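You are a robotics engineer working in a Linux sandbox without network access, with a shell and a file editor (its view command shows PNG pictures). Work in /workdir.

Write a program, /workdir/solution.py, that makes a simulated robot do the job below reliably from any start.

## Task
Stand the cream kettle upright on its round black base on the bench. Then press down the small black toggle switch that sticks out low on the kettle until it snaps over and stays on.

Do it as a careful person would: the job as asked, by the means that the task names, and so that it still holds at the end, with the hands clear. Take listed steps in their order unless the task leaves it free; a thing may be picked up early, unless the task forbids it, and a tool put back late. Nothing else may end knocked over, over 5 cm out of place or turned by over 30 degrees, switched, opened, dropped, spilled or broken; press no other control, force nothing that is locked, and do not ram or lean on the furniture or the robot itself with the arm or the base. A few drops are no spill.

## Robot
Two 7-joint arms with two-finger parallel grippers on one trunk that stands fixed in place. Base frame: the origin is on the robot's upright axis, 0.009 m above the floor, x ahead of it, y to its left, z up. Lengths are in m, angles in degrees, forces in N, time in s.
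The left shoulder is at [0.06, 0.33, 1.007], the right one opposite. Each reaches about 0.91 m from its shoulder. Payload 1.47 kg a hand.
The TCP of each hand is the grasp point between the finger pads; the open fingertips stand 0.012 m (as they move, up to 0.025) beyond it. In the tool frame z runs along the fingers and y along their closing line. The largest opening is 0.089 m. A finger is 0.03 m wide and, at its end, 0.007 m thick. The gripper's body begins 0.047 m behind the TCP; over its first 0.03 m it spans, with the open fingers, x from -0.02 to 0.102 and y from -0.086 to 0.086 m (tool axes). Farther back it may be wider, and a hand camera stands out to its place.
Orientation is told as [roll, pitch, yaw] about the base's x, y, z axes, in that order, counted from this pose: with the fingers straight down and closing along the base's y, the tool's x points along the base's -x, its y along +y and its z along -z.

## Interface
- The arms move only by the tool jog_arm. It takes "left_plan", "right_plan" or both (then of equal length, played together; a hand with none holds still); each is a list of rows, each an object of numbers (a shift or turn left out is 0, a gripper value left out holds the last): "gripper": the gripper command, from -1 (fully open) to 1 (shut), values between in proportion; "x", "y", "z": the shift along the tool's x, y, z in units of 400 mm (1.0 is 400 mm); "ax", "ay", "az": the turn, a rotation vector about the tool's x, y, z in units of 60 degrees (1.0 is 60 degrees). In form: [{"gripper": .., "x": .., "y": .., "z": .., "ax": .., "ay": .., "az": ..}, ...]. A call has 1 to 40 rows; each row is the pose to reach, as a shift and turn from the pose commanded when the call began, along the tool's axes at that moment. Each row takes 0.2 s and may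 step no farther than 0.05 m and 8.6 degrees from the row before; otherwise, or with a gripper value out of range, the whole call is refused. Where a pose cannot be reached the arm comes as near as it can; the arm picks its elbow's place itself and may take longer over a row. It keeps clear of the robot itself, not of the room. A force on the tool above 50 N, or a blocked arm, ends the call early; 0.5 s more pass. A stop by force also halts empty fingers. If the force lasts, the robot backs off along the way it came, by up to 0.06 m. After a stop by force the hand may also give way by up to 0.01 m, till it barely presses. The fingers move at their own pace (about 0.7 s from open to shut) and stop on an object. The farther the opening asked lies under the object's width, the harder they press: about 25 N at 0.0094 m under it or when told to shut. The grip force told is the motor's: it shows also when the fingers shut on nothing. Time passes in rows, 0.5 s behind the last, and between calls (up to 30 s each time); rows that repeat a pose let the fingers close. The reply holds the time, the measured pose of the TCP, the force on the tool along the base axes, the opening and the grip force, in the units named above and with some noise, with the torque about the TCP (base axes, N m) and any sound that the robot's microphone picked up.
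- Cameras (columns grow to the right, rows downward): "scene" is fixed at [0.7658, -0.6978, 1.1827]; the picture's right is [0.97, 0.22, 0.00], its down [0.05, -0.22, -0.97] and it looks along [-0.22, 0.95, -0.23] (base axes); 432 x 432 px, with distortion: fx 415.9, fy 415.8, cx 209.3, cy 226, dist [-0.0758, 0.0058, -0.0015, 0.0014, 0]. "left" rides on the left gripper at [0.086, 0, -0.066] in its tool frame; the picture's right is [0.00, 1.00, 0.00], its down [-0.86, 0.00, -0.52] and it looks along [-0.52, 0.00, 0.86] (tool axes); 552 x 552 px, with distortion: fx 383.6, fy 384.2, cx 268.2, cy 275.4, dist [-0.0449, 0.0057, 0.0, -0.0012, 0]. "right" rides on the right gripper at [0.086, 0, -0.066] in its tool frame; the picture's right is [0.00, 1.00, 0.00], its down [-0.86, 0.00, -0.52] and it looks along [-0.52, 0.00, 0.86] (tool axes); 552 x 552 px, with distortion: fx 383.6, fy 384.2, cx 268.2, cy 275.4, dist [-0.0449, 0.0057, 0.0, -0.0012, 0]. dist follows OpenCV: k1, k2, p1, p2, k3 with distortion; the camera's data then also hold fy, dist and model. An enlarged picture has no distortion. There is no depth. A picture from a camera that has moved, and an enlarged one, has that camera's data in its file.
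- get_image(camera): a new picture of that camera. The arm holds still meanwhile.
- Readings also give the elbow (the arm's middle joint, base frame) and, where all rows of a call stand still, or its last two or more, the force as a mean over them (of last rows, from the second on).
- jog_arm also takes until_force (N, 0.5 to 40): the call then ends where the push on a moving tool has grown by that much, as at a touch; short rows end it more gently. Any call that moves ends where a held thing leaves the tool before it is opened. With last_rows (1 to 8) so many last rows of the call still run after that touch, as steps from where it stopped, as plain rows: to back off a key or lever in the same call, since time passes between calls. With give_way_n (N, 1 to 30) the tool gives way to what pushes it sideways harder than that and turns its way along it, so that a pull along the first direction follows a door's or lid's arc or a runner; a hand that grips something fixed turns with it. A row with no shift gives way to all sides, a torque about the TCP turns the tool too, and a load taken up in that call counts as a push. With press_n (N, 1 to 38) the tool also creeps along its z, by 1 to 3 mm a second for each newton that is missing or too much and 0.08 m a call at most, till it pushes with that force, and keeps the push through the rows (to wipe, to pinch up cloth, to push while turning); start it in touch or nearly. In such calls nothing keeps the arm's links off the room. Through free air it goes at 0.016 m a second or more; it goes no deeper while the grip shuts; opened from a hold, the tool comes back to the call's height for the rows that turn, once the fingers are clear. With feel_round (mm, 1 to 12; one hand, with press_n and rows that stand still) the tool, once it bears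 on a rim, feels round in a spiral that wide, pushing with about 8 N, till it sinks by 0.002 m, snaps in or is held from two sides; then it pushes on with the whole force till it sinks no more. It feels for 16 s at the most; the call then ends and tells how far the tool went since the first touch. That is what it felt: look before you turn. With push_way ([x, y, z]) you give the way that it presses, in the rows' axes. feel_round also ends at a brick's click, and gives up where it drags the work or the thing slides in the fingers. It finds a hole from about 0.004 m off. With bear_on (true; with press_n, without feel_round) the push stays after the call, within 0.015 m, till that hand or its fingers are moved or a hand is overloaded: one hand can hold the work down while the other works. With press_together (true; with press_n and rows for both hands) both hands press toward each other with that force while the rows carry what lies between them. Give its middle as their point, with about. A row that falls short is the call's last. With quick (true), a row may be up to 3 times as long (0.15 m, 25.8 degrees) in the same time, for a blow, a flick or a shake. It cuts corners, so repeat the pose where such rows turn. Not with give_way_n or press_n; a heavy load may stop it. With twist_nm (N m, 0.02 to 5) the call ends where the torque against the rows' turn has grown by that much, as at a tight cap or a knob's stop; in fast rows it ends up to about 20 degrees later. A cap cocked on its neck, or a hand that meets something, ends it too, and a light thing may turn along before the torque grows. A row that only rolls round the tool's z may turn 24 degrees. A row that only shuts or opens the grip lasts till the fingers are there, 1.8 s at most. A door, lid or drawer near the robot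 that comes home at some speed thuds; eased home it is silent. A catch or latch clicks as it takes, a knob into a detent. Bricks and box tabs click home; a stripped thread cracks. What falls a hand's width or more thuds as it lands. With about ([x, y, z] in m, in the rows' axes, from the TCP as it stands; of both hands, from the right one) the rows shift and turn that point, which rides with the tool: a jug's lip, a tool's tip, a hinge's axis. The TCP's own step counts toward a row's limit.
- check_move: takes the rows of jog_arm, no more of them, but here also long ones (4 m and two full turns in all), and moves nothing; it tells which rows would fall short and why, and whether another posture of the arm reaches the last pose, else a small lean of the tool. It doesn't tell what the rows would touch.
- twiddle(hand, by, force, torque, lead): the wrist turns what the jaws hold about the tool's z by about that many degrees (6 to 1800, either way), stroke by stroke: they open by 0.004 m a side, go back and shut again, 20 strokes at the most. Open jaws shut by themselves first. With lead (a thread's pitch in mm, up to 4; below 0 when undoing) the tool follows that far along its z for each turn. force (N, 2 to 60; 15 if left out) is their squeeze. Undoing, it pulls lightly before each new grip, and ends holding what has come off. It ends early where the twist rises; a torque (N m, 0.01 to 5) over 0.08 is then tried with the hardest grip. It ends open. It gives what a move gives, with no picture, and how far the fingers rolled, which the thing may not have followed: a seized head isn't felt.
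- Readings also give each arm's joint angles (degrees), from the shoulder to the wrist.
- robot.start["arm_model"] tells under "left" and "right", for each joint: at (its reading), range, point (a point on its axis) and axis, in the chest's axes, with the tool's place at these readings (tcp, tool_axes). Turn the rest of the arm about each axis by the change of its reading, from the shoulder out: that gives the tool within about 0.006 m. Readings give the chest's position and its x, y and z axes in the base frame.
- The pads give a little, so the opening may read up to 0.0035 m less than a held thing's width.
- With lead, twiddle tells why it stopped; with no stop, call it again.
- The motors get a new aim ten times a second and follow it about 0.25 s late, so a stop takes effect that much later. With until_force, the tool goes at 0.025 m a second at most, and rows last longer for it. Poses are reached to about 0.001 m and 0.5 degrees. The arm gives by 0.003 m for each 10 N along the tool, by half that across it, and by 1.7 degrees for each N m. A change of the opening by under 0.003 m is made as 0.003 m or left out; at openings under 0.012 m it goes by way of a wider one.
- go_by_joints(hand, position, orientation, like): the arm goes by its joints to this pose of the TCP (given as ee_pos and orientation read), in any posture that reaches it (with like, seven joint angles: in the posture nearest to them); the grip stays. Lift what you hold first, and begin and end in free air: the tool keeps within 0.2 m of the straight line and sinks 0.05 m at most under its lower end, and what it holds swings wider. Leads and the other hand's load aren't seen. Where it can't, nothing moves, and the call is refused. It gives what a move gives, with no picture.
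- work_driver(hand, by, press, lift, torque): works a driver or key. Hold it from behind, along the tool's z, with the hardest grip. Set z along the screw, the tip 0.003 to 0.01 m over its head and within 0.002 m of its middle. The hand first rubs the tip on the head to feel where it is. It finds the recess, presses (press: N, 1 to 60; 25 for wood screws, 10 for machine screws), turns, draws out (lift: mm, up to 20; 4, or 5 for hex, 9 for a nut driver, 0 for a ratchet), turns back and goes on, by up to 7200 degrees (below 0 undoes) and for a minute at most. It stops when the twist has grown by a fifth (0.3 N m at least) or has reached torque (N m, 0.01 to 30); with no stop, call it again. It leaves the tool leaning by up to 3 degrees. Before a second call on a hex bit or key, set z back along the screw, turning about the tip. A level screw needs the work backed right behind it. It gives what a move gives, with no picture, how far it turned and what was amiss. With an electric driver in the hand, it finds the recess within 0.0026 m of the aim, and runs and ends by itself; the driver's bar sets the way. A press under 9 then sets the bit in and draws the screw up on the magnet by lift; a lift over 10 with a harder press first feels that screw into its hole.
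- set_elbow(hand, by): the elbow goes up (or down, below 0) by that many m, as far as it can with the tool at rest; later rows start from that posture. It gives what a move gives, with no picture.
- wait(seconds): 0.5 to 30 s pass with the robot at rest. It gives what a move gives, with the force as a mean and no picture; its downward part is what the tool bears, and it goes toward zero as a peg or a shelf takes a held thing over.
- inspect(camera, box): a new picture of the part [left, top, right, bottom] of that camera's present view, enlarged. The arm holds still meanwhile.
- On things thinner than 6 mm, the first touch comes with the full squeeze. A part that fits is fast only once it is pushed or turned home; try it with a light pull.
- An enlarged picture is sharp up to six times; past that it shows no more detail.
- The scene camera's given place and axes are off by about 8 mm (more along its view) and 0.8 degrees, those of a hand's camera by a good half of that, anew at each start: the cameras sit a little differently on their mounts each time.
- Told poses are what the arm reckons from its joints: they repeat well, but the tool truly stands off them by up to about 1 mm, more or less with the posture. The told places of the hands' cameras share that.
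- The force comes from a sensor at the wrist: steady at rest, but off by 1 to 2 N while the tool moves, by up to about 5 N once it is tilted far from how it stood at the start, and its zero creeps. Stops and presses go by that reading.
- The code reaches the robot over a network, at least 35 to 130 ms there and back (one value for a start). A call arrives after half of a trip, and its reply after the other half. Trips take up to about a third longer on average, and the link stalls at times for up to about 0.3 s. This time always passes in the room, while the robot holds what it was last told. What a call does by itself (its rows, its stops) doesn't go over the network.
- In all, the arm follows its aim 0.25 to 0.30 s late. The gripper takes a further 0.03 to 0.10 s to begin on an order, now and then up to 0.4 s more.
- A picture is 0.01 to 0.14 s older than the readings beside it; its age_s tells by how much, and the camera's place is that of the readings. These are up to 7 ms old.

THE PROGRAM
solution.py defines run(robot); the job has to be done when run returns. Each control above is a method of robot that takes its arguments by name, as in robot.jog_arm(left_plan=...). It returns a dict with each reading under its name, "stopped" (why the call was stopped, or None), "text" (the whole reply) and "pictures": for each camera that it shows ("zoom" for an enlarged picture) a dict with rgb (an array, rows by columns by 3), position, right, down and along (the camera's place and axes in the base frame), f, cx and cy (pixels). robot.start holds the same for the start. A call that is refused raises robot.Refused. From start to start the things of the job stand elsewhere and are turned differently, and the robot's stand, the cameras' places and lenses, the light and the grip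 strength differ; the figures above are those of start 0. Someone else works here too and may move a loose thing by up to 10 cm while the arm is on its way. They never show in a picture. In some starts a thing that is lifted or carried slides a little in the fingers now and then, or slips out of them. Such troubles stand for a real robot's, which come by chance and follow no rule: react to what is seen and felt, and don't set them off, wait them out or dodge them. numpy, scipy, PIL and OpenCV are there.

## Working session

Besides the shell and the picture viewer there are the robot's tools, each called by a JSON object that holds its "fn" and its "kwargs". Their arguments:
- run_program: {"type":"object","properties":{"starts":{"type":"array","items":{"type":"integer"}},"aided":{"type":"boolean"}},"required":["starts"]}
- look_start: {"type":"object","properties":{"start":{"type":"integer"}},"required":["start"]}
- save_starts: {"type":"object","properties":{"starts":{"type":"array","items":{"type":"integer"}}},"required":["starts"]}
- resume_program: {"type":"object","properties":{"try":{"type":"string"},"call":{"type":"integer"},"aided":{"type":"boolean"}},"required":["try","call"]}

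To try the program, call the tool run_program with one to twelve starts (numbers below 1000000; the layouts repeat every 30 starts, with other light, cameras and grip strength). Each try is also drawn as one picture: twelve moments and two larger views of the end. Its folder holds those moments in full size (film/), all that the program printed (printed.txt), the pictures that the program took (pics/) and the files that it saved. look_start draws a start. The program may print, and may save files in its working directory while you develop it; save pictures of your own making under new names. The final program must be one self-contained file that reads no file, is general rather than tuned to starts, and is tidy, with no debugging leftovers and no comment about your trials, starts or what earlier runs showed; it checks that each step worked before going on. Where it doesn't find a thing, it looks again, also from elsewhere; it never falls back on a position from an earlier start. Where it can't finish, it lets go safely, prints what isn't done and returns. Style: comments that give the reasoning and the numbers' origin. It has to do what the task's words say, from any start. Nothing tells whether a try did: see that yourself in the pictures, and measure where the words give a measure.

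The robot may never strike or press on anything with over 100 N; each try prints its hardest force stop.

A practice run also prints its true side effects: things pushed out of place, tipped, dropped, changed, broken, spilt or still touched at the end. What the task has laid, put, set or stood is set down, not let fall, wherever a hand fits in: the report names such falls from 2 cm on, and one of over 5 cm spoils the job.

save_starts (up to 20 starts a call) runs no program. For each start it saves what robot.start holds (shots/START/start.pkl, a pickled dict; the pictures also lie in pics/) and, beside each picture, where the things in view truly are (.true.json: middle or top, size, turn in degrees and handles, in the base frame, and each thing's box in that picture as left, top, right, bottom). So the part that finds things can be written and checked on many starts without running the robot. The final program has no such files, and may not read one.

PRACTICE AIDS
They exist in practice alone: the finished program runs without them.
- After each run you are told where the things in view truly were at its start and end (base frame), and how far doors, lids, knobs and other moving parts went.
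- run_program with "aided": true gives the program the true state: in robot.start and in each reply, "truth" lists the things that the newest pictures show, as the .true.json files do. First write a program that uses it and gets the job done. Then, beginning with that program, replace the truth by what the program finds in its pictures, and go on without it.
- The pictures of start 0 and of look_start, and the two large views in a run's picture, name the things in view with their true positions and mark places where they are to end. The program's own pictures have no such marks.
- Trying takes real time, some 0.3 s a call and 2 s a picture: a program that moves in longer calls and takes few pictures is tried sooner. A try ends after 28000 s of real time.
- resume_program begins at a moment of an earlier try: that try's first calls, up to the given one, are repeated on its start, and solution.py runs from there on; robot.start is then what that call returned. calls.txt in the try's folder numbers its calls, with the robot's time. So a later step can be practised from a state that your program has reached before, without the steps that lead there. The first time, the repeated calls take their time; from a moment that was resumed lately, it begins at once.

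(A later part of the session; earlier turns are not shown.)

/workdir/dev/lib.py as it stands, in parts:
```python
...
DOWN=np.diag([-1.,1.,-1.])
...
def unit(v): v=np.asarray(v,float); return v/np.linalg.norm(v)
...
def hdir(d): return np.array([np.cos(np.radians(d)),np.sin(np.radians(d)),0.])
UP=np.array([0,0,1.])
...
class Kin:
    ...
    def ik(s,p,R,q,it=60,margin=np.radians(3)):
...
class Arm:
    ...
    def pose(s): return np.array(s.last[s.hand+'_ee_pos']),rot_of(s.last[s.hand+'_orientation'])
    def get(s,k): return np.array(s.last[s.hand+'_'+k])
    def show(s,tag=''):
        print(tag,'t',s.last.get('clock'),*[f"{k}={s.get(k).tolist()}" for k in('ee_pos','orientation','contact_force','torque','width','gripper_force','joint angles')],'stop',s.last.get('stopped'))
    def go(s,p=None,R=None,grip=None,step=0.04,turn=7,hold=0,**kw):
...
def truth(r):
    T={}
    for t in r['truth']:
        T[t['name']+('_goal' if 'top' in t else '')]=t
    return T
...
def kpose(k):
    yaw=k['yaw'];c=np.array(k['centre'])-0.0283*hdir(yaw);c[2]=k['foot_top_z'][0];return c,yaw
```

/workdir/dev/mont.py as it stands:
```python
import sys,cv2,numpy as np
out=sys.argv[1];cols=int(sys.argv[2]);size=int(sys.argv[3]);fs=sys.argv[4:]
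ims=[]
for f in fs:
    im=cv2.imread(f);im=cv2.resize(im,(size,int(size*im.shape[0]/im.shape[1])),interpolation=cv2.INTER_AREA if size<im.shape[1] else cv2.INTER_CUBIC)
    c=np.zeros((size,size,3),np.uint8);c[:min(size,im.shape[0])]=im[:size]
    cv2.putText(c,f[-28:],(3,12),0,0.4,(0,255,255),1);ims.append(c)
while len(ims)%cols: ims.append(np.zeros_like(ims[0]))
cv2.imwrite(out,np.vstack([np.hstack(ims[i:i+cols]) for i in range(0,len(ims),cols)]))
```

View /workdir/dev/m1.png

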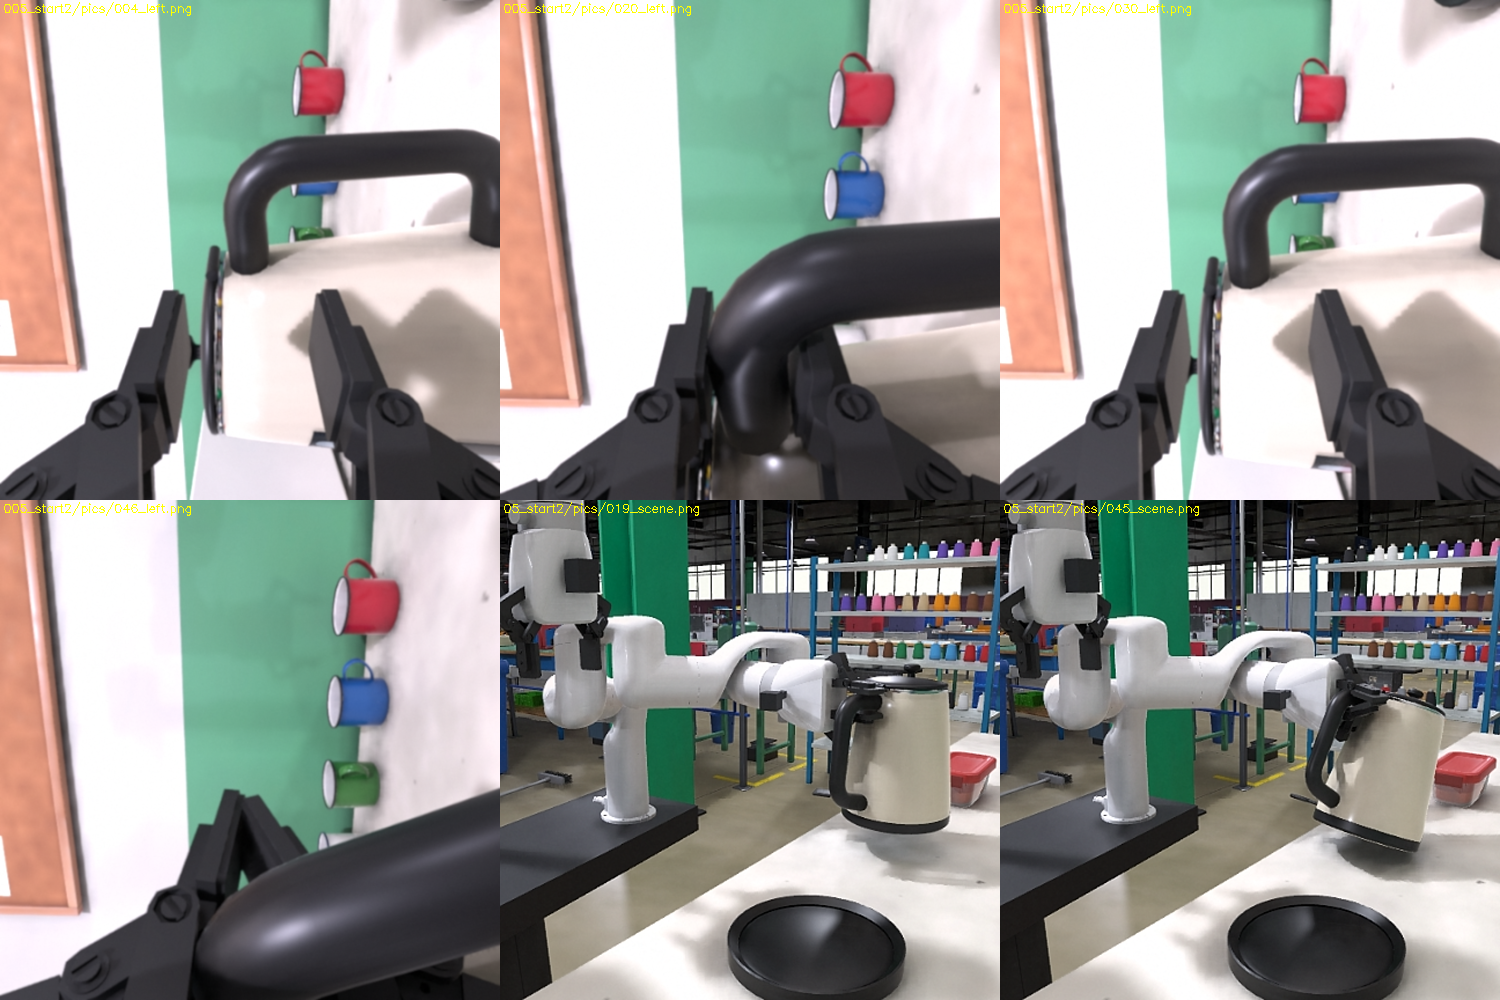

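```bash
cd /workdir; cat >> dev/lib.py <<'E'
CAMP=np.array([0.086,0,-0.066]);CAMR=np.array([[0,1,0],[-0.856,0,-0.517],[-0.517,0,0.856]]).T
def lookpose(T,az,el,dist,top=False):
    along=hdir(az)*np.cos(np.radians(el))-UP*np.sin(np.radians(el))
    right=np.cross(along,UP);right=unit(right)*(1 if top else -1)
    Rc=np.column_stack([right,np.cross(along,right),along]);R=Rot.from_matrix(Rc@CAMR.T).as_matrix()
    return T-dist*along-R@CAMP,R
E
cat > dev/e4.py <<'E'
def run(robot):
    T=truth(robot.start);c,yaw=kpose(T['kettle']);b=np.array(T['kettle base_goal']['top'])
    A={h:Arm(robot,h) for h in('left','right')}
    for h,sg in(('left',1),('right',-1)):
        A[h].go(grip=1,hold=3);A[h].show('grip');A[h].go(grip=-1,hold=3)
    for h,sg in(('left',1),('right',-1)):
        o=A['right' if h=='left' else 'left'];a=A[h]
        o.go([0.35,-sg*0.5,1.22],DOWN)
        for tgt,az,el,dist in((c+0.1*UP,-sg*10,45,0.42),(b,-sg*35,55,0.42),((b+c)/2+0.05*UP,-sg*20,45,0.55),(c+0.1*UP,-sg*55,35,0.42),(c+0.1*UP,sg*30,35,0.40),(b,sg*10,40,0.36)):
            p,R=lookpose(tgt,az,el,dist)
            q,ok=a.kin.ik(p,R,np.radians(a.get('joint angles')))
            if not ok: print('skip');continue
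            a.go(p,R);a.p,a.R=a.pose();a.show('view');r=robot.get_image(camera=h)
        if h=='right':
            robot.inspect(camera=h,box=[150,150,400,400])
    for n,t in truth(robot.get_image(camera='scene')).items():
        if n in('kettle','kettle switch'):
            x0,y0,x1,y1=t['box'];cx,cy=(x0+x1)/2,(y0+y1)/2;s=max(x1-x0,y1-y0,50)*0.65
            try: r=robot.inspect(camera='scene',box=[int(max(0,cx-s)),int(max(0,cy-s)),int(min(431,cx+s)),int(min(431,cy+s))]);print(r['text'],{k:v for k,v in r['pictures']['zoom'].items() if k!='rgb'},r['pictures']['zoom']['rgb'].shape)
            except Exception as e: print(e)
E
cat dev/lib.py dev/e4.py > solution.py
```

```text
(no output)
```

{"fn": "run_program", "kwargs": {"starts": [0,5,8,14,21,25], "aided": true}}

```text
start 0: the program crashed; ended at 32 s after 22 calls; force stops 0; side effects: none; picture: runs/006_start0/film.png
truly, at the start (base frame, m): kettle middle [0.76, 0.142, 0.939], turned -40.0 degrees; kettle base top [0.677, -0.137, 0.858], turned 1.0 degrees; kettle switch middle [0.716, 0.053, 0.863], turned to -0.0 degrees (shut 0.0, open 14.0); kettle lid middle [0.739, 0.161, 1.04], turned to -0.0 degrees (shut 0.0, open 82.0)
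truly, at the end (base frame, m): kettle middle [0.76, 0.142, 0.939], turned -40.0 degrees; kettle base top [0.677, -0.137, 0.858], turned 1.0 degrees; kettle switch middle [0.716, 0.053, 0.863], turned to -0.0 degrees (shut 0.0, open 14.0); kettle base middle [0.677, -0.137, 0.853], turned -179.0 degrees; kettle lid middle [0.739, 0.161, 1.04], turned to -0.0 degrees (shut 0.0, open 82.0)
truly, parts that move: kettle switch turns from 0 (shut) to 14 (open) degrees: -0 at the start, -0 to -0 on the way, -0 at the end; kettle lid turns from 0 (shut) to 82 (open) degrees: -0 at the start, -0 to -0 on the way, -0 at the end; tea bench right drawer slides from 0 (shut) to 370 (open) mm: 63.9 at the start, 63.9 to 63.9 on the way, 63.9 at the end
1617, 1.1616] orientation=[0.0, 0.0, 0.0] contact_force=[0.0, 0.0, 0.0] torque=[0.0, 0.0, 0.0] width=0.0 gripper_force=15.5 joint angles=[67.8, -27.2, -26.4, 107.2, -11.8, 97.4, -137.5] stop None
grip t 5.9 ee_pos=[0.3741, -0.1159, 1.2218] orientation=[0.0, 0.0, 0.0] contact_force=[0.0, 0.0, 0.1] torque=[0.0, 0.0, 0.0] width=0.0 gripper_force=18.4 joint angles=[49.7, -11.8, -12.5, 86.3, -2.6, 105.1, -143.2] stop None
view t 13.0 ee_pos=[0.5444, 0.1948, 1.1941] orientation=[0.1, -14.0, -10.2] contact_force=[-0.4, -0.4, 0.1] torque=[0.06, -0.05, 0.03] width=0.0887 gripper_force=0.0 joint angles=[65.6, -4.4, -46.4, 86.8, -5.4, 82.4, -171.2] stop None
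skip
view t 14.4 ee_pos=[0.4346, 0.1101, 1.246] orientation=[-0.1, -13.8, -19.7] contact_force=[-0.5, 0.0, 0.3] torque=[0.0, -0.07, 0.02] width=0.0887 gripper_force=0.1 joint angles=[74.4, -14.7, -32.9, 86.5, -12.9, 92.8, -160.4] stop None
skip
view t 16.9 ee_pos=[0.5465, 0.0494, 1.144] orientation=[-0.1, -23.9, 30.0] contact_force=[-0.4, -0.1, 0.1] torque=[0.02, -0.05, 0.01] width=0.0887 gripper_force=0.0 joint angles=[67.4, 10.8, -32.9, 81.9, -16.0, 79.1, -112.8] stop None
view t 19.5 ee_pos=[0.5054, -0.1674, 1.0557] orientation=[0.3, -18.8, 9.9] contact_force=[-0.6, -0.2, 0.3] torque=[0.05, -0.07, 0.02] width=0.0887 gripper_force=0.0 joint angles=[67.0, 36.0, -22.7, 58.6, -3.2, 78.1, -120.2] stop None
skip
view t 27.6 ee_pos=[0.554, -0.2241, 1.1419] orientation=[-0.2, -4.0, 34.8] contact_force=[0.1, 0.2, 0.1] torque=[-0.01, 0.01, 0.0] width=0.0887 gripper_force=0.0 joint angles=[126.8, -42.9, -75.0, 81.1, -44.1, 102.7, -173.3] stop None
view t 29.6 ee_pos=[0.4342, -0.0876, 1.246] orientation=[0.1, -13.7, 20.2] contact_force=[0.1, 0.3, 0.0] torque=[-0.02, 0.0, 0.01] width=0.0887 gripper_force=0.1 joint angles=[123.0, -28.7, -57.3, 82.2, -34.4, 101.1, -143.7] stop None
skip
skip
view t 32.3 ee_pos=[0.5064, -0.1063, 1.0542] orientation=[0.2, -18.8, -10.0] contact_force=[0.0, 0.2, 0.3] torque=[0.0, 0.02, 0.0] width=0.0887 gripper_force=0.1 joint angles=[115.0, -28.5, -68.8, 113.0, -44.6, 71.5, -111.4] stop None
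Traceback (most recent call last):
  File "solution.py", line 107, in run
    x0,y0,x1,y1=t['box'];cx,cy=(x0+x1)/2,(y0+y1)/2;s=max(x1-x0,y1-y0,50)*0.65
                ~^^^^^^^
KeyError: 'box'

start 5: the program crashed; ended at 27 s after 18 calls; force stops 0; side effects: none; picture: runs/006_start5/film.png
truly, at the start (base frame, m): kettle middle [0.674, 0.135, 0.946], turned -156.0 degrees; kettle base top [0.776, -0.133, 0.865], turned 97.0 degrees; kettle switch middle [0.613, 0.213, 0.87], turned to -0.0 degrees (shut 0.0, open 14.0); kettle lid middle [0.7, 0.146, 1.047], turned to -0.0 degrees (shut 0.0, open 82.0); lid middle [0.656, 0.387, 0.907], turned -85.0 degrees
truly, at the end (base frame, m): kettle middle [0.674, 0.135, 0.946], turned -156.0 degrees; kettle base top [0.776, -0.133, 0.865], turned 97.0 degrees; kettle switch middle [0.613, 0.213, 0.87], turned to -0.0 degrees (shut 0.0, open 14.0); kettle lid middle [0.7, 0.146, 1.047], turned to -0.0 degrees (shut 0.0, open 82.0); kettle base middle [0.776, -0.133, 0.86], turned -83.0 degrees; lid middle [0.656, 0.387, 0.907], turned -85.0 degrees
truly, parts that move: kettle switch turns from 0 (shut) to 14 (open) degrees: -0 at the start, -0 to -0 on the way, -0 at the end; kettle lid turns from 0 (shut) to 82 (open) degrees: -0 at the start, -0 to -0 on the way, -0 at the end
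grip t 2.0 ee_pos=[0.332, 0.2082, 1.1615] orientation=[0.0, 0.0, 0.0] contact_force=[0.1, 0.2, 0.0] torque=[-0.03, 0.01, 0.0] width=0.0 gripper_force=22.8 joint angles=[69.1, -37.3, -26.6, 112.6, -16.1, 101.3, -135.8] stop None
grip t 6.2 ee_pos=[0.3852, -0.0696, 1.1374] orientation=[0.0, 0.0, 0.1] contact_force=[0.0, 0.3, 0.0] torque=[-0.04, 0.0, 0.0] width=0.0 gripper_force=22.2 joint angles=[36.9, -10.4, 1.6, 100.0, 0.3, 90.4, -141.6] stop None
view t 13.4 ee_pos=[0.5046, 0.1807, 1.2017] orientation=[0.1, -14.1, -10.1] contact_force=[0.0, 0.1, 0.4] torque=[-0.01, 0.03, -0.01] width=0.0888 gripper_force=0.1 joint angles=[74.6, -14.0, -45.3, 91.8, -14.6, 84.7, -161.4] stop None
skip
view t 14.7 ee_pos=[0.466, 0.1062, 1.2518] orientation=[0.1, -13.8, -20.0] contact_force=[-0.5, -0.1, 0.1] torque=[0.0, -0.05, 0.0] width=0.0888 gripper_force=0.0 joint angles=[78.2, -7.7, -42.0, 79.2, -8.9, 93.1, -165.7] stop None
skip
view t 17.7 ee_pos=[0.5072, 0.0341, 1.1523] orientation=[0.0, -23.7, 29.9] contact_force=[0.5, -0.1, 0.6] torque=[-0.03, 0.11, 0.02] width=0.0888 gripper_force=0.0 joint angles=[75.5, 6.8, -35.3, 84.7, -18.5, 82.0, -108.0] stop None
skip
skip
skip
view t 24.6 ee_pos=[0.4656, -0.0938, 1.2522] orientation=[-0.1, -13.9, 20.0] contact_force=[0.3, 0.4, 0.1] torque=[-0.07, 0.05, -0.02] width=0.0888 gripper_force=0.1 joint angles=[92.3, -7.7, -53.4, 77.7, -10.6, 93.6, -163.5] stop None
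skip
skip
view t 27.3 ee_pos=[0.605, -0.1006, 1.0618] orientation=[0.3, -18.8, -10.3] contact_force=[0.3, 0.3, 0.2] torque=[-0.05, 0.05, -0.02] width=0.0888 gripper_force=0.0 joint angles=[79.5, 17.8, -61.6, 94.8, 7.0, 60.1, -151.0] stop None
Traceback (most recent call last):
  File "solution.py", line 107, in run
    x0,y0,x1,y1=t['box'];cx,cy=(x0+x1)/2,(y0+y1)/2;s=max(x1-x0,y1-y0,50)*0.65
                ~^^^^^^^
KeyError: 'box'

start 8: the program crashed; ended at 28 s after 18 calls; force stops 0; side effects: none; picture: runs/006_start8/film.png
truly, at the start (base frame, m): kettle middle [0.7, -0.027, 0.945], turned 88.0 degrees; kettle base top [0.782, -0.354, 0.864], turned -96.0 degrees; kettle switch middle [0.797, -0.007, 0.87], turned to -0.0 degrees (shut 0.0, open 14.0); kettle lid middle [0.698, -0.055, 1.046], turned to -0.0 degrees (shut 0.0, open 82.0)
truly, at the end (base frame, m): kettle middle [0.7, -0.027, 0.945], turned 88.0 degrees; kettle base top [0.782, -0.354, 0.864], turned -96.0 degrees; kettle switch middle [0.797, -0.007, 0.87], turned to -0.0 degrees (shut 0.0, open 14.0); kettle base middle [0.782, -0.354, 0.859], turned 84.0 degrees; kettle lid middle [0.698, -0.055, 1.046], turned to -0.0 degrees (shut 0.0, open 82.0); tea bench right drawer middle [0.616, -0.453, 0.707], slid to 0.0693 (shut 0.0, open 0.37)
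truly, parts that move: kettle switch turns from 0 (shut) to 14 (open) degrees: -0 at the start, -0 to -0 on the way, -0 at the end; kettle lid turns from 0 (shut) to 82 (open) degrees: -0 at the start, -0 to -0 on the way, -0 at the end; tea bench right drawer slides from 0 (shut) to 370 (open) mm: 69.3 at the start, 69.3 to 69.3 on the way, 69.3 at the end
grip t 2.0 ee_pos=[0.3852, 0.0684, 1.2164] orientation=[0.0, 0.0, -0.1] contact_force=[-0.1, -0.1, 0.1] torque=[0.02, -0.01, 0.0] width=0.0 gripper_force=22.8 joint angles=[38.1, -4.6, 0.7, 80.3, 0.0, 104.4, -141.3] stop None
grip t 6.0 ee_pos=[0.3536, -0.1682, 1.1692] orientation=[-0.1, 0.0, 0.0] contact_force=[-0.1, 0.0, 0.0] torque=[0.0, -0.01, 0.0] width=0.0 gripper_force=22.6 joint angles=[66.4, -27.6, -25.3, 106.3, -11.7, 98.9, -138.2] stop None
view t 11.9 ee_pos=[0.5039, -0.0207, 1.2021] orientation=[0.2, -13.7, -10.0] contact_force=[-0.4, -0.3, 0.7] torque=[0.05, -0.04, 0.02] width=0.0888 gripper_force=0.0 joint angles=[39.2, 14.3, 2.9, 63.4, -8.1, 90.7, -148.9] stop None
skip
skip
skip
skip
skip
view t 19.1 ee_pos=[0.5053, -0.0905, 1.2016] orientation=[0.0, -14.0, 9.8] contact_force=[0.0, 0.3, 0.0] torque=[-0.05, 0.0, -0.01] width=0.0888 gripper_force=0.0 joint angles=[104.3, -3.7, -70.4, 83.3, -9.1, 85.1, -156.5] stop None
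skip
view t 22.0 ee_pos=[0.4686, -0.3024, 1.2518] orientation=[-0.2, -13.7, 20.3] contact_force=[0.0, -0.1, 0.0] torque=[0.01, 0.01, 0.0] width=0.0888 gripper_force=0.1 joint angles=[89.0, -37.0, -48.2, 86.9, -33.3, 102.9, -168.6] stop None
skip
view t 24.7 ee_pos=[0.5069, 0.0553, 1.1535] orientation=[0.3, -23.8, -30.4] contact_force=[0.0, -0.1, 0.5] torque=[0.01, 0.03, 0.0] width=0.0888 gripper_force=0.0 joint angles=[83.2, 28.2, -51.7, 63.4, 0.0, 88.3, -112.7] stop None
view t 27.7 ee_pos=[0.6129, -0.3247, 1.0611] orientation=[0.0, -18.8, -9.8] contact_force=[0.2, -0.3, 0.1] torque=[0.02, 0.04, 0.01] width=0.0888 gripper_force=0.1 joint angles=[78.1, 0.2, -76.4, 107.4, -4.4, 54.1, -166.4] stop None
Traceback (most recent call last):
  File "solution.py", line 107, in run
    x0,y0,x1,y1=t['box'];cx,cy=(x0+x1)/2,(y0+y1)/2;s=max(x1-x0,y1-y0,50)*0.65
                ~^^^^^^^
KeyError: 'box'

start 14: the program crashed; ended at 28 s after 18 calls; force stops 0; side effects: none; picture: runs/006_start14/film.png
truly, at the start (base frame, m): kettle middle [0.737, 0.101, 0.943], turned 126.0 degrees; kettle base top [0.701, -0.236, 0.862], turned -129.0 degrees; kettle switch middle [0.8, 0.178, 0.868], turned to -0.0 degrees (shut 0.0, open 14.0); kettle base middle [0.701, -0.236, 0.857], turned 51.0 degrees; kettle lid middle [0.753, 0.078, 1.044], turned to -0.0 degrees (shut 0.0, open 82.0)
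truly, at the end (base frame, m): kettle middle [0.737, 0.101, 0.943], turned 126.0 degrees; kettle base top [0.701, -0.236, 0.862], turned -129.0 degrees; kettle switch middle [0.8, 0.178, 0.868], turned to -0.0 degrees (shut 0.0, open 14.0); kettle base middle [0.701, -0.236, 0.857], turned 51.0 degrees; kettle lid middle [0.753, 0.078, 1.044], turned to -0.0 degrees (shut 0.0, open 82.0)
truly, parts that move: kettle switch turns from 0 (shut) to 14 (open) degrees: -0 at the start, -0 to -0 on the way, -0 at the end; kettle lid turns from 0 (shut) to 82 (open) degrees: -0 at the start, -0 to -0 on the way, -0 at the end
grip t 2.0 ee_pos=[0.3415, 0.1918, 1.1809] orientation=[0.0, 0.0, 0.0] contact_force=[0.0, 0.0, 0.0] torque=[0.01, 0.0, 0.0] width=0.0 gripper_force=22.7 joint angles=[75.0, -33.8, -29.6, 106.1, -16.4, 103.5, -134.2] stop None
grip t 6.1 ee_pos=[0.3654, -0.1415, 1.1332] orientation=[0.0, 0.0, -0.1] contact_force=[0.0, -0.2, -0.1] torque=[0.03, 0.0, 0.0] width=0.0 gripper_force=22.9 joint angles=[61.0, -23.8, -21.9, 110.8, -8.6, 91.4, -139.4] stop None
skip
skip
view t 12.9 ee_pos=[0.4556, 0.0192, 1.2493] orientation=[0.1, -13.8, -20.0] contact_force=[0.4, 0.2, -0.4] torque=[-0.05, 0.04, -0.02] width=0.0888 gripper_force=0.0 joint angles=[78.9, 4.2, -41.5, 69.6, -1.5, 94.1, -162.4] stop None
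skip
view t 15.4 ee_pos=[0.5607, -0.0327, 1.1497] orientation=[-0.2, -23.9, 30.0] contact_force=[0.9, 0.1, -0.1] torque=[-0.02, 0.13, 0.02] width=0.0888 gripper_force=0.1 joint angles=[71.6, 32.4, -47.3, 56.6, 2.4, 88.0, -118.2] stop None
skip
view t 23.1 ee_pos=[0.5592, 0.0442, 1.1986] orientation=[0.1, -13.9, 10.1] contact_force=[0.3, -0.1, 0.0] torque=[0.01, 0.04, 0.01] width=0.0888 gripper_force=0.1 joint angles=[55.0, 41.6, -53.8, 28.5, 32.8, 104.8, -162.6] stop None
skip
view t 25.4 ee_pos=[0.4548, -0.1786, 1.2509] orientation=[0.0, -14.0, 19.8] contact_force=[0.6, -0.2, -0.4] torque=[0.02, 0.07, 0.02] width=0.0888 gripper_force=0.1 joint angles=[95.5, -27.0, -48.1, 86.6, -26.7, 97.9, -158.4] stop None
skip
skip
view t 27.6 ee_pos=[0.5297, -0.2064, 1.0587] orientation=[-0.2, -18.6, -9.8] contact_force=[-0.2, 0.1, -0.4] torque=[-0.02, -0.04, 0.0] width=0.0888 gripper_force=0.0 joint angles=[86.2, -23.9, -57.6, 117.6, -35.5, 64.3, -129.2] stop None
Traceback (most recent call last):
  File "solution.py", line 107, in run
    x0,y0,x1,y1=t['box'];cx,cy=(x0+x1)/2,(y0+y1)/2;s=max(x1-x0,y1-y0,50)*0.65
                ~^^^^^^^
KeyError: 'box'

start 21: the program crashed; ended at 31 s after 22 calls; force stops 0; side effects: none; picture: runs/006_start21/film.png
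truly, at the start (base frame, m): kettle middle [0.7, 0.053, 0.949], turned -75.0 degrees; kettle base top [0.624, -0.229, 0.868], turned -160.0 degrees; kettle switch middle [0.612, 0.005, 0.873], turned to -0.0 degrees (shut 0.0, open 14.0); kettle lid middle [0.693, 0.08, 1.05], turned to -0.0 degrees (shut 0.0, open 82.0); kettle base middle [0.624, -0.229, 0.862], turned 20.0 degrees
truly, at the end (base frame, m): kettle middle [0.7, 0.053, 0.949], turned -75.0 degrees; kettle base top [0.624, -0.229, 0.868], turned -160.0 degrees; kettle switch middle [0.612, 0.005, 0.873], turned to -0.0 degrees (shut 0.0, open 14.0); kettle base middle [0.624, -0.229, 0.862], turned 20.0 degrees; kettle lid middle [0.693, 0.08, 1.05], turned to -0.0 degrees (shut 0.0, open 82.0); tea bench right drawer middle [0.617, -0.418, 0.71], slid to 0.0 (shut 0.0, open 0.37)
truly, parts that move: kettle switch turns from 0 (shut) to 14 (open) degrees: -0 at the start, -0 to -0 on the way, -0 at the end; kettle lid turns from 0 (shut) to 82 (open) degrees: -0 at the start, -0 to -0 on the way, -0 at the end; tea bench right drawer slides from 0 (shut) to 370 (open) mm: 0 at the start, 0 to 0 on the way, 0 at the end
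 orientation=[-0.1, 0.0, 0.0] contact_force=[0.0, 0.1, -0.1] torque=[-0.01, -0.01, 0.0] width=0.0 gripper_force=22.9 joint angles=[62.4, -22.9, -22.6, 104.1, -8.6, 97.1, -139.6] stop None
grip t 6.3 ee_pos=[0.3654, -0.142, 1.1889] orientation=[-0.2, -0.3, -0.1] contact_force=[-0.2, 0.0, 0.0] torque=[0.0, -0.03, 0.0] width=0.0 gripper_force=18.4 joint angles=[61.7, -20.3, -21.8, 98.6, -7.9, 100.2, -140.2] stop None
view t 12.6 ee_pos=[0.498, 0.1154, 1.2047] orientation=[0.0, -13.7, -9.9] contact_force=[0.0, 0.2, 0.0] torque=[-0.04, -0.01, 0.01] width=0.0889 gripper_force=0.1 joint angles=[61.1, -5.3, -30.3, 86.5, -7.5, 85.2, -159.6] stop None
skip
view t 14.2 ee_pos=[0.3855, 0.0242, 1.2545] orientation=[0.1, -14.3, -20.0] contact_force=[-0.3, 0.3, -0.5] torque=[-0.04, -0.08, 0.0] width=0.0889 gripper_force=0.1 joint angles=[67.8, -8.3, -17.9, 81.1, -9.7, 94.3, -151.9] stop None
skip
view t 16.6 ee_pos=[0.5003, -0.0302, 1.1554] orientation=[0.3, -23.8, 30.0] contact_force=[-0.2, 0.6, -0.1] torque=[-0.04, -0.06, -0.03] width=0.0889 gripper_force=0.1 joint angles=[63.6, 16.6, -18.9, 70.3, -17.8, 88.3, -104.5] stop None
skip
view t 23.8 ee_pos=[0.4988, 0.0464, 1.205] orientation=[0.0, -14.0, 10.0] contact_force=[0.2, -0.2, 0.8] torque=[0.03, 0.05, 0.01] width=0.0889 gripper_force=0.1 joint angles=[80.2, 26.0, -58.8, 57.3, 18.1, 94.0, -159.6] stop None
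view t 26.7 ee_pos=[0.4999, -0.3161, 1.1513] orientation=[0.1, -3.9, 35.0] contact_force=[-0.1, -0.3, 0.1] torque=[0.02, 0.02, -0.03] width=0.0889 gripper_force=0.1 joint angles=[107.0, -51.5, -58.4, 92.2, -46.5, 108.8, -175.4] stop None
view t 28.7 ee_pos=[0.3863, -0.1735, 1.2552] orientation=[-0.1, -13.7, 19.9] contact_force=[0.6, -0.7, 0.1] torque=[0.07, 0.1, 0.02] width=0.0889 gripper_force=0.1 joint angles=[103.3, -39.6, -37.4, 92.9, -35.2, 107.1, -143.4] stop None
skip
skip
view t 30.9 ee_pos=[0.4532, -0.1977, 1.0643] orientation=[0.2, -19.0, -9.9] contact_force=[0.0, -0.1, 0.0] torque=[0.04, 0.01, 0.02] width=0.0889 gripper_force=0.1 joint angles=[91.0, -44.3, -47.7, 127.1, -48.6, 78.7, -113.1] stop None
Traceback (most recent call last):
  File "solution.py", line 107, in run
    x0,y0,x1,y1=t['box'];cx,cy=(x0+x1)/2,(y0+y1)/2;s=max(x1-x0,y1-y0,50)*0.65
                ~^^^^^^^
KeyError: 'box'

start 25: the program crashed; ended at 34 s after 22 calls; force stops 0; side effects: none; picture: runs/006_start25/film.png
truly, at the start (base frame, m): kettle middle [0.563, 0.209, 0.95], turned 174.0 degrees; kettle base top [0.839, -0.023, 0.868], turned -129.0 degrees; kettle switch middle [0.548, 0.308, 0.874], turned to -0.0 degrees (shut 0.0, open 14.0); kettle lid middle [0.59, 0.206, 1.05], turned to -0.0 degrees (shut 0.0, open 82.0); lid middle [0.596, 0.542, 0.911], turned -86.0 degrees; lunch box middle [0.596, 0.542, 0.882], turned -86.0 degrees
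truly, at the end (base frame, m): kettle middle [0.563, 0.209, 0.95], turned 174.0 degrees; kettle base top [0.839, -0.023, 0.868], turned -129.0 degrees; kettle switch middle [0.548, 0.308, 0.874], turned to -0.0 degrees (shut 0.0, open 14.0); kettle lid middle [0.59, 0.206, 1.05], turned to -0.0 degrees (shut 0.0, open 82.0); lid middle [0.596, 0.542, 0.911], turned -86.0 degrees; lunch box middle [0.596, 0.542, 0.882], turned -86.0 degrees
truly, parts that move: kettle switch turns from 0 (shut) to 14 (open) degrees: -0 at the start, -0 to -0 on the way, -0 at the end; kettle lid turns from 0 (shut) to 82 (open) degrees: -0 at the start, -0 to -0 on the way, -0 at the end; tea bench right drawer slides from 0 (shut) to 370 (open) mm: 0 at the start, 0 to 0 on the way, 0 at the end
.3173, 1.1572] orientation=[0.0, 0.0, 0.1] contact_force=[0.1, 0.0, -0.1] torque=[-0.01, 0.01, 0.0] width=0.0 gripper_force=23.1 joint angles=[88.5, -50.2, -44.9, 105.2, -35.5, 110.9, -138.2] stop None
grip t 6.0 ee_pos=[0.3905, -0.026, 1.1823] orientation=[0.0, 0.0, 0.1] contact_force=[-0.2, 0.1, 0.0] torque=[-0.01, -0.03, 0.0] width=0.0 gripper_force=22.4 joint angles=[37.8, -1.2, 4.7, 82.6, 0.1, 98.7, -137.6] stop None
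view t 12.3 ee_pos=[0.3959, 0.2403, 1.2058] orientation=[0.0, -13.9, -9.7] contact_force=[0.3, 0.1, -0.1] torque=[-0.02, 0.03, -0.01] width=0.0888 gripper_force=0.1 joint angles=[92.2, -49.2, -35.3, 106.6, -38.6, 103.8, -138.1] stop None
skip
view t 13.6 ee_pos=[0.4437, 0.1911, 1.2552] orientation=[0.1, -13.7, -20.1] contact_force=[0.5, 0.4, 0.1] torque=[-0.04, 0.05, -0.02] width=0.0888 gripper_force=0.1 joint angles=[104.8, -35.3, -47.2, 86.5, -35.3, 104.1, -152.5] stop None
skip
view t 15.9 ee_pos=[0.3986, 0.0947, 1.1563] orientation=[-0.4, -24.0, 29.8] contact_force=[0.8, 0.8, 0.0] torque=[-0.09, 0.1, 0.0] width=0.0888 gripper_force=0.0 joint angles=[92.1, -22.4, -33.2, 107.2, -36.0, 91.4, -90.4] stop None
view t 18.7 ee_pos=[0.6679, -0.0522, 1.0625] orientation=[0.1, -18.5, 10.1] contact_force=[0.6, 0.1, -0.4] torque=[-0.01, 0.06, 0.0] width=0.0888 gripper_force=0.0 joint angles=[44.7, 56.1, -35.9, 24.7, 18.0, 88.8, -141.0] stop None
view t 28.1 ee_pos=[0.3969, 0.1708, 1.2063] orientation=[0.2, -13.8, 9.9] contact_force=[0.4, 0.0, -0.2] torque=[0.01, 0.05, 0.02] width=0.0888 gripper_force=0.3 joint angles=[67.9, 38.4, -24.9, 25.2, 6.9, 107.8, -137.9] stop None
skip
view t 30.6 ee_pos=[0.443, -0.0054, 1.2543] orientation=[0.0, -13.9, 19.8] contact_force=[0.2, 0.1, 0.4] torque=[-0.02, 0.04, 0.01] width=0.0888 gripper_force=0.1 joint angles=[67.5, 4.3, -26.7, 67.9, -3.1, 95.4, -159.3] stop None
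view t 33.3 ee_pos=[0.4539, 0.0093, 1.1688] orientation=[-0.1, -23.7, 55.1] contact_force=[0.1, 0.0, 0.2] torque=[0.0, 0.02, 0.03] width=0.0888 gripper_force=0.0 joint angles=[121.3, -28.5, -63.4, 100.2, -27.3, 69.4, -175.2] stop None
skip
skip
Traceback (most recent call last):
  File "solution.py", line 107, in run
    x0,y0,x1,y1=t['box'];cx,cy=(x0+x1)/2,(y0+y1)/2;s=max(x1-x0,y1-y0,50)*0.65
                ~^^^^^^^
KeyError: 'box'
```

```bash
cd /workdir; ls runs/006_start0/pics/*.png | xargs -n1 basename | tr '\n' ' '; python3 dev/mont.py dev/m1.png 3 552 runs/006_start{0,14,21}/pics/*zoom.png $(ls runs/006_start0/pics/*_left.png | sed -n '2p;4p') $(ls runs/006_start25/pics/*_right.png | sed -n '4p'); cat runs/006_start0/pics/*zoom.json
```

```text
000_left.png 000_right.png 000_scene.png 009_left.png 011_left.png 014_left.png 016_left.png 020_right.png 023_right.png 025_right.png 026_zoom.png 027_scene.png {"position": [0.4049, -0.088, 1.0894], "right": [0.1727, 0.985, 0.0052], "down": [0.6328, -0.1149, 0.7657], "along": [0.7548, -0.1289, -0.6431], "f": 839.1, "cx": 260.3, "cy": 276.9, "age_s": 0.028}
```

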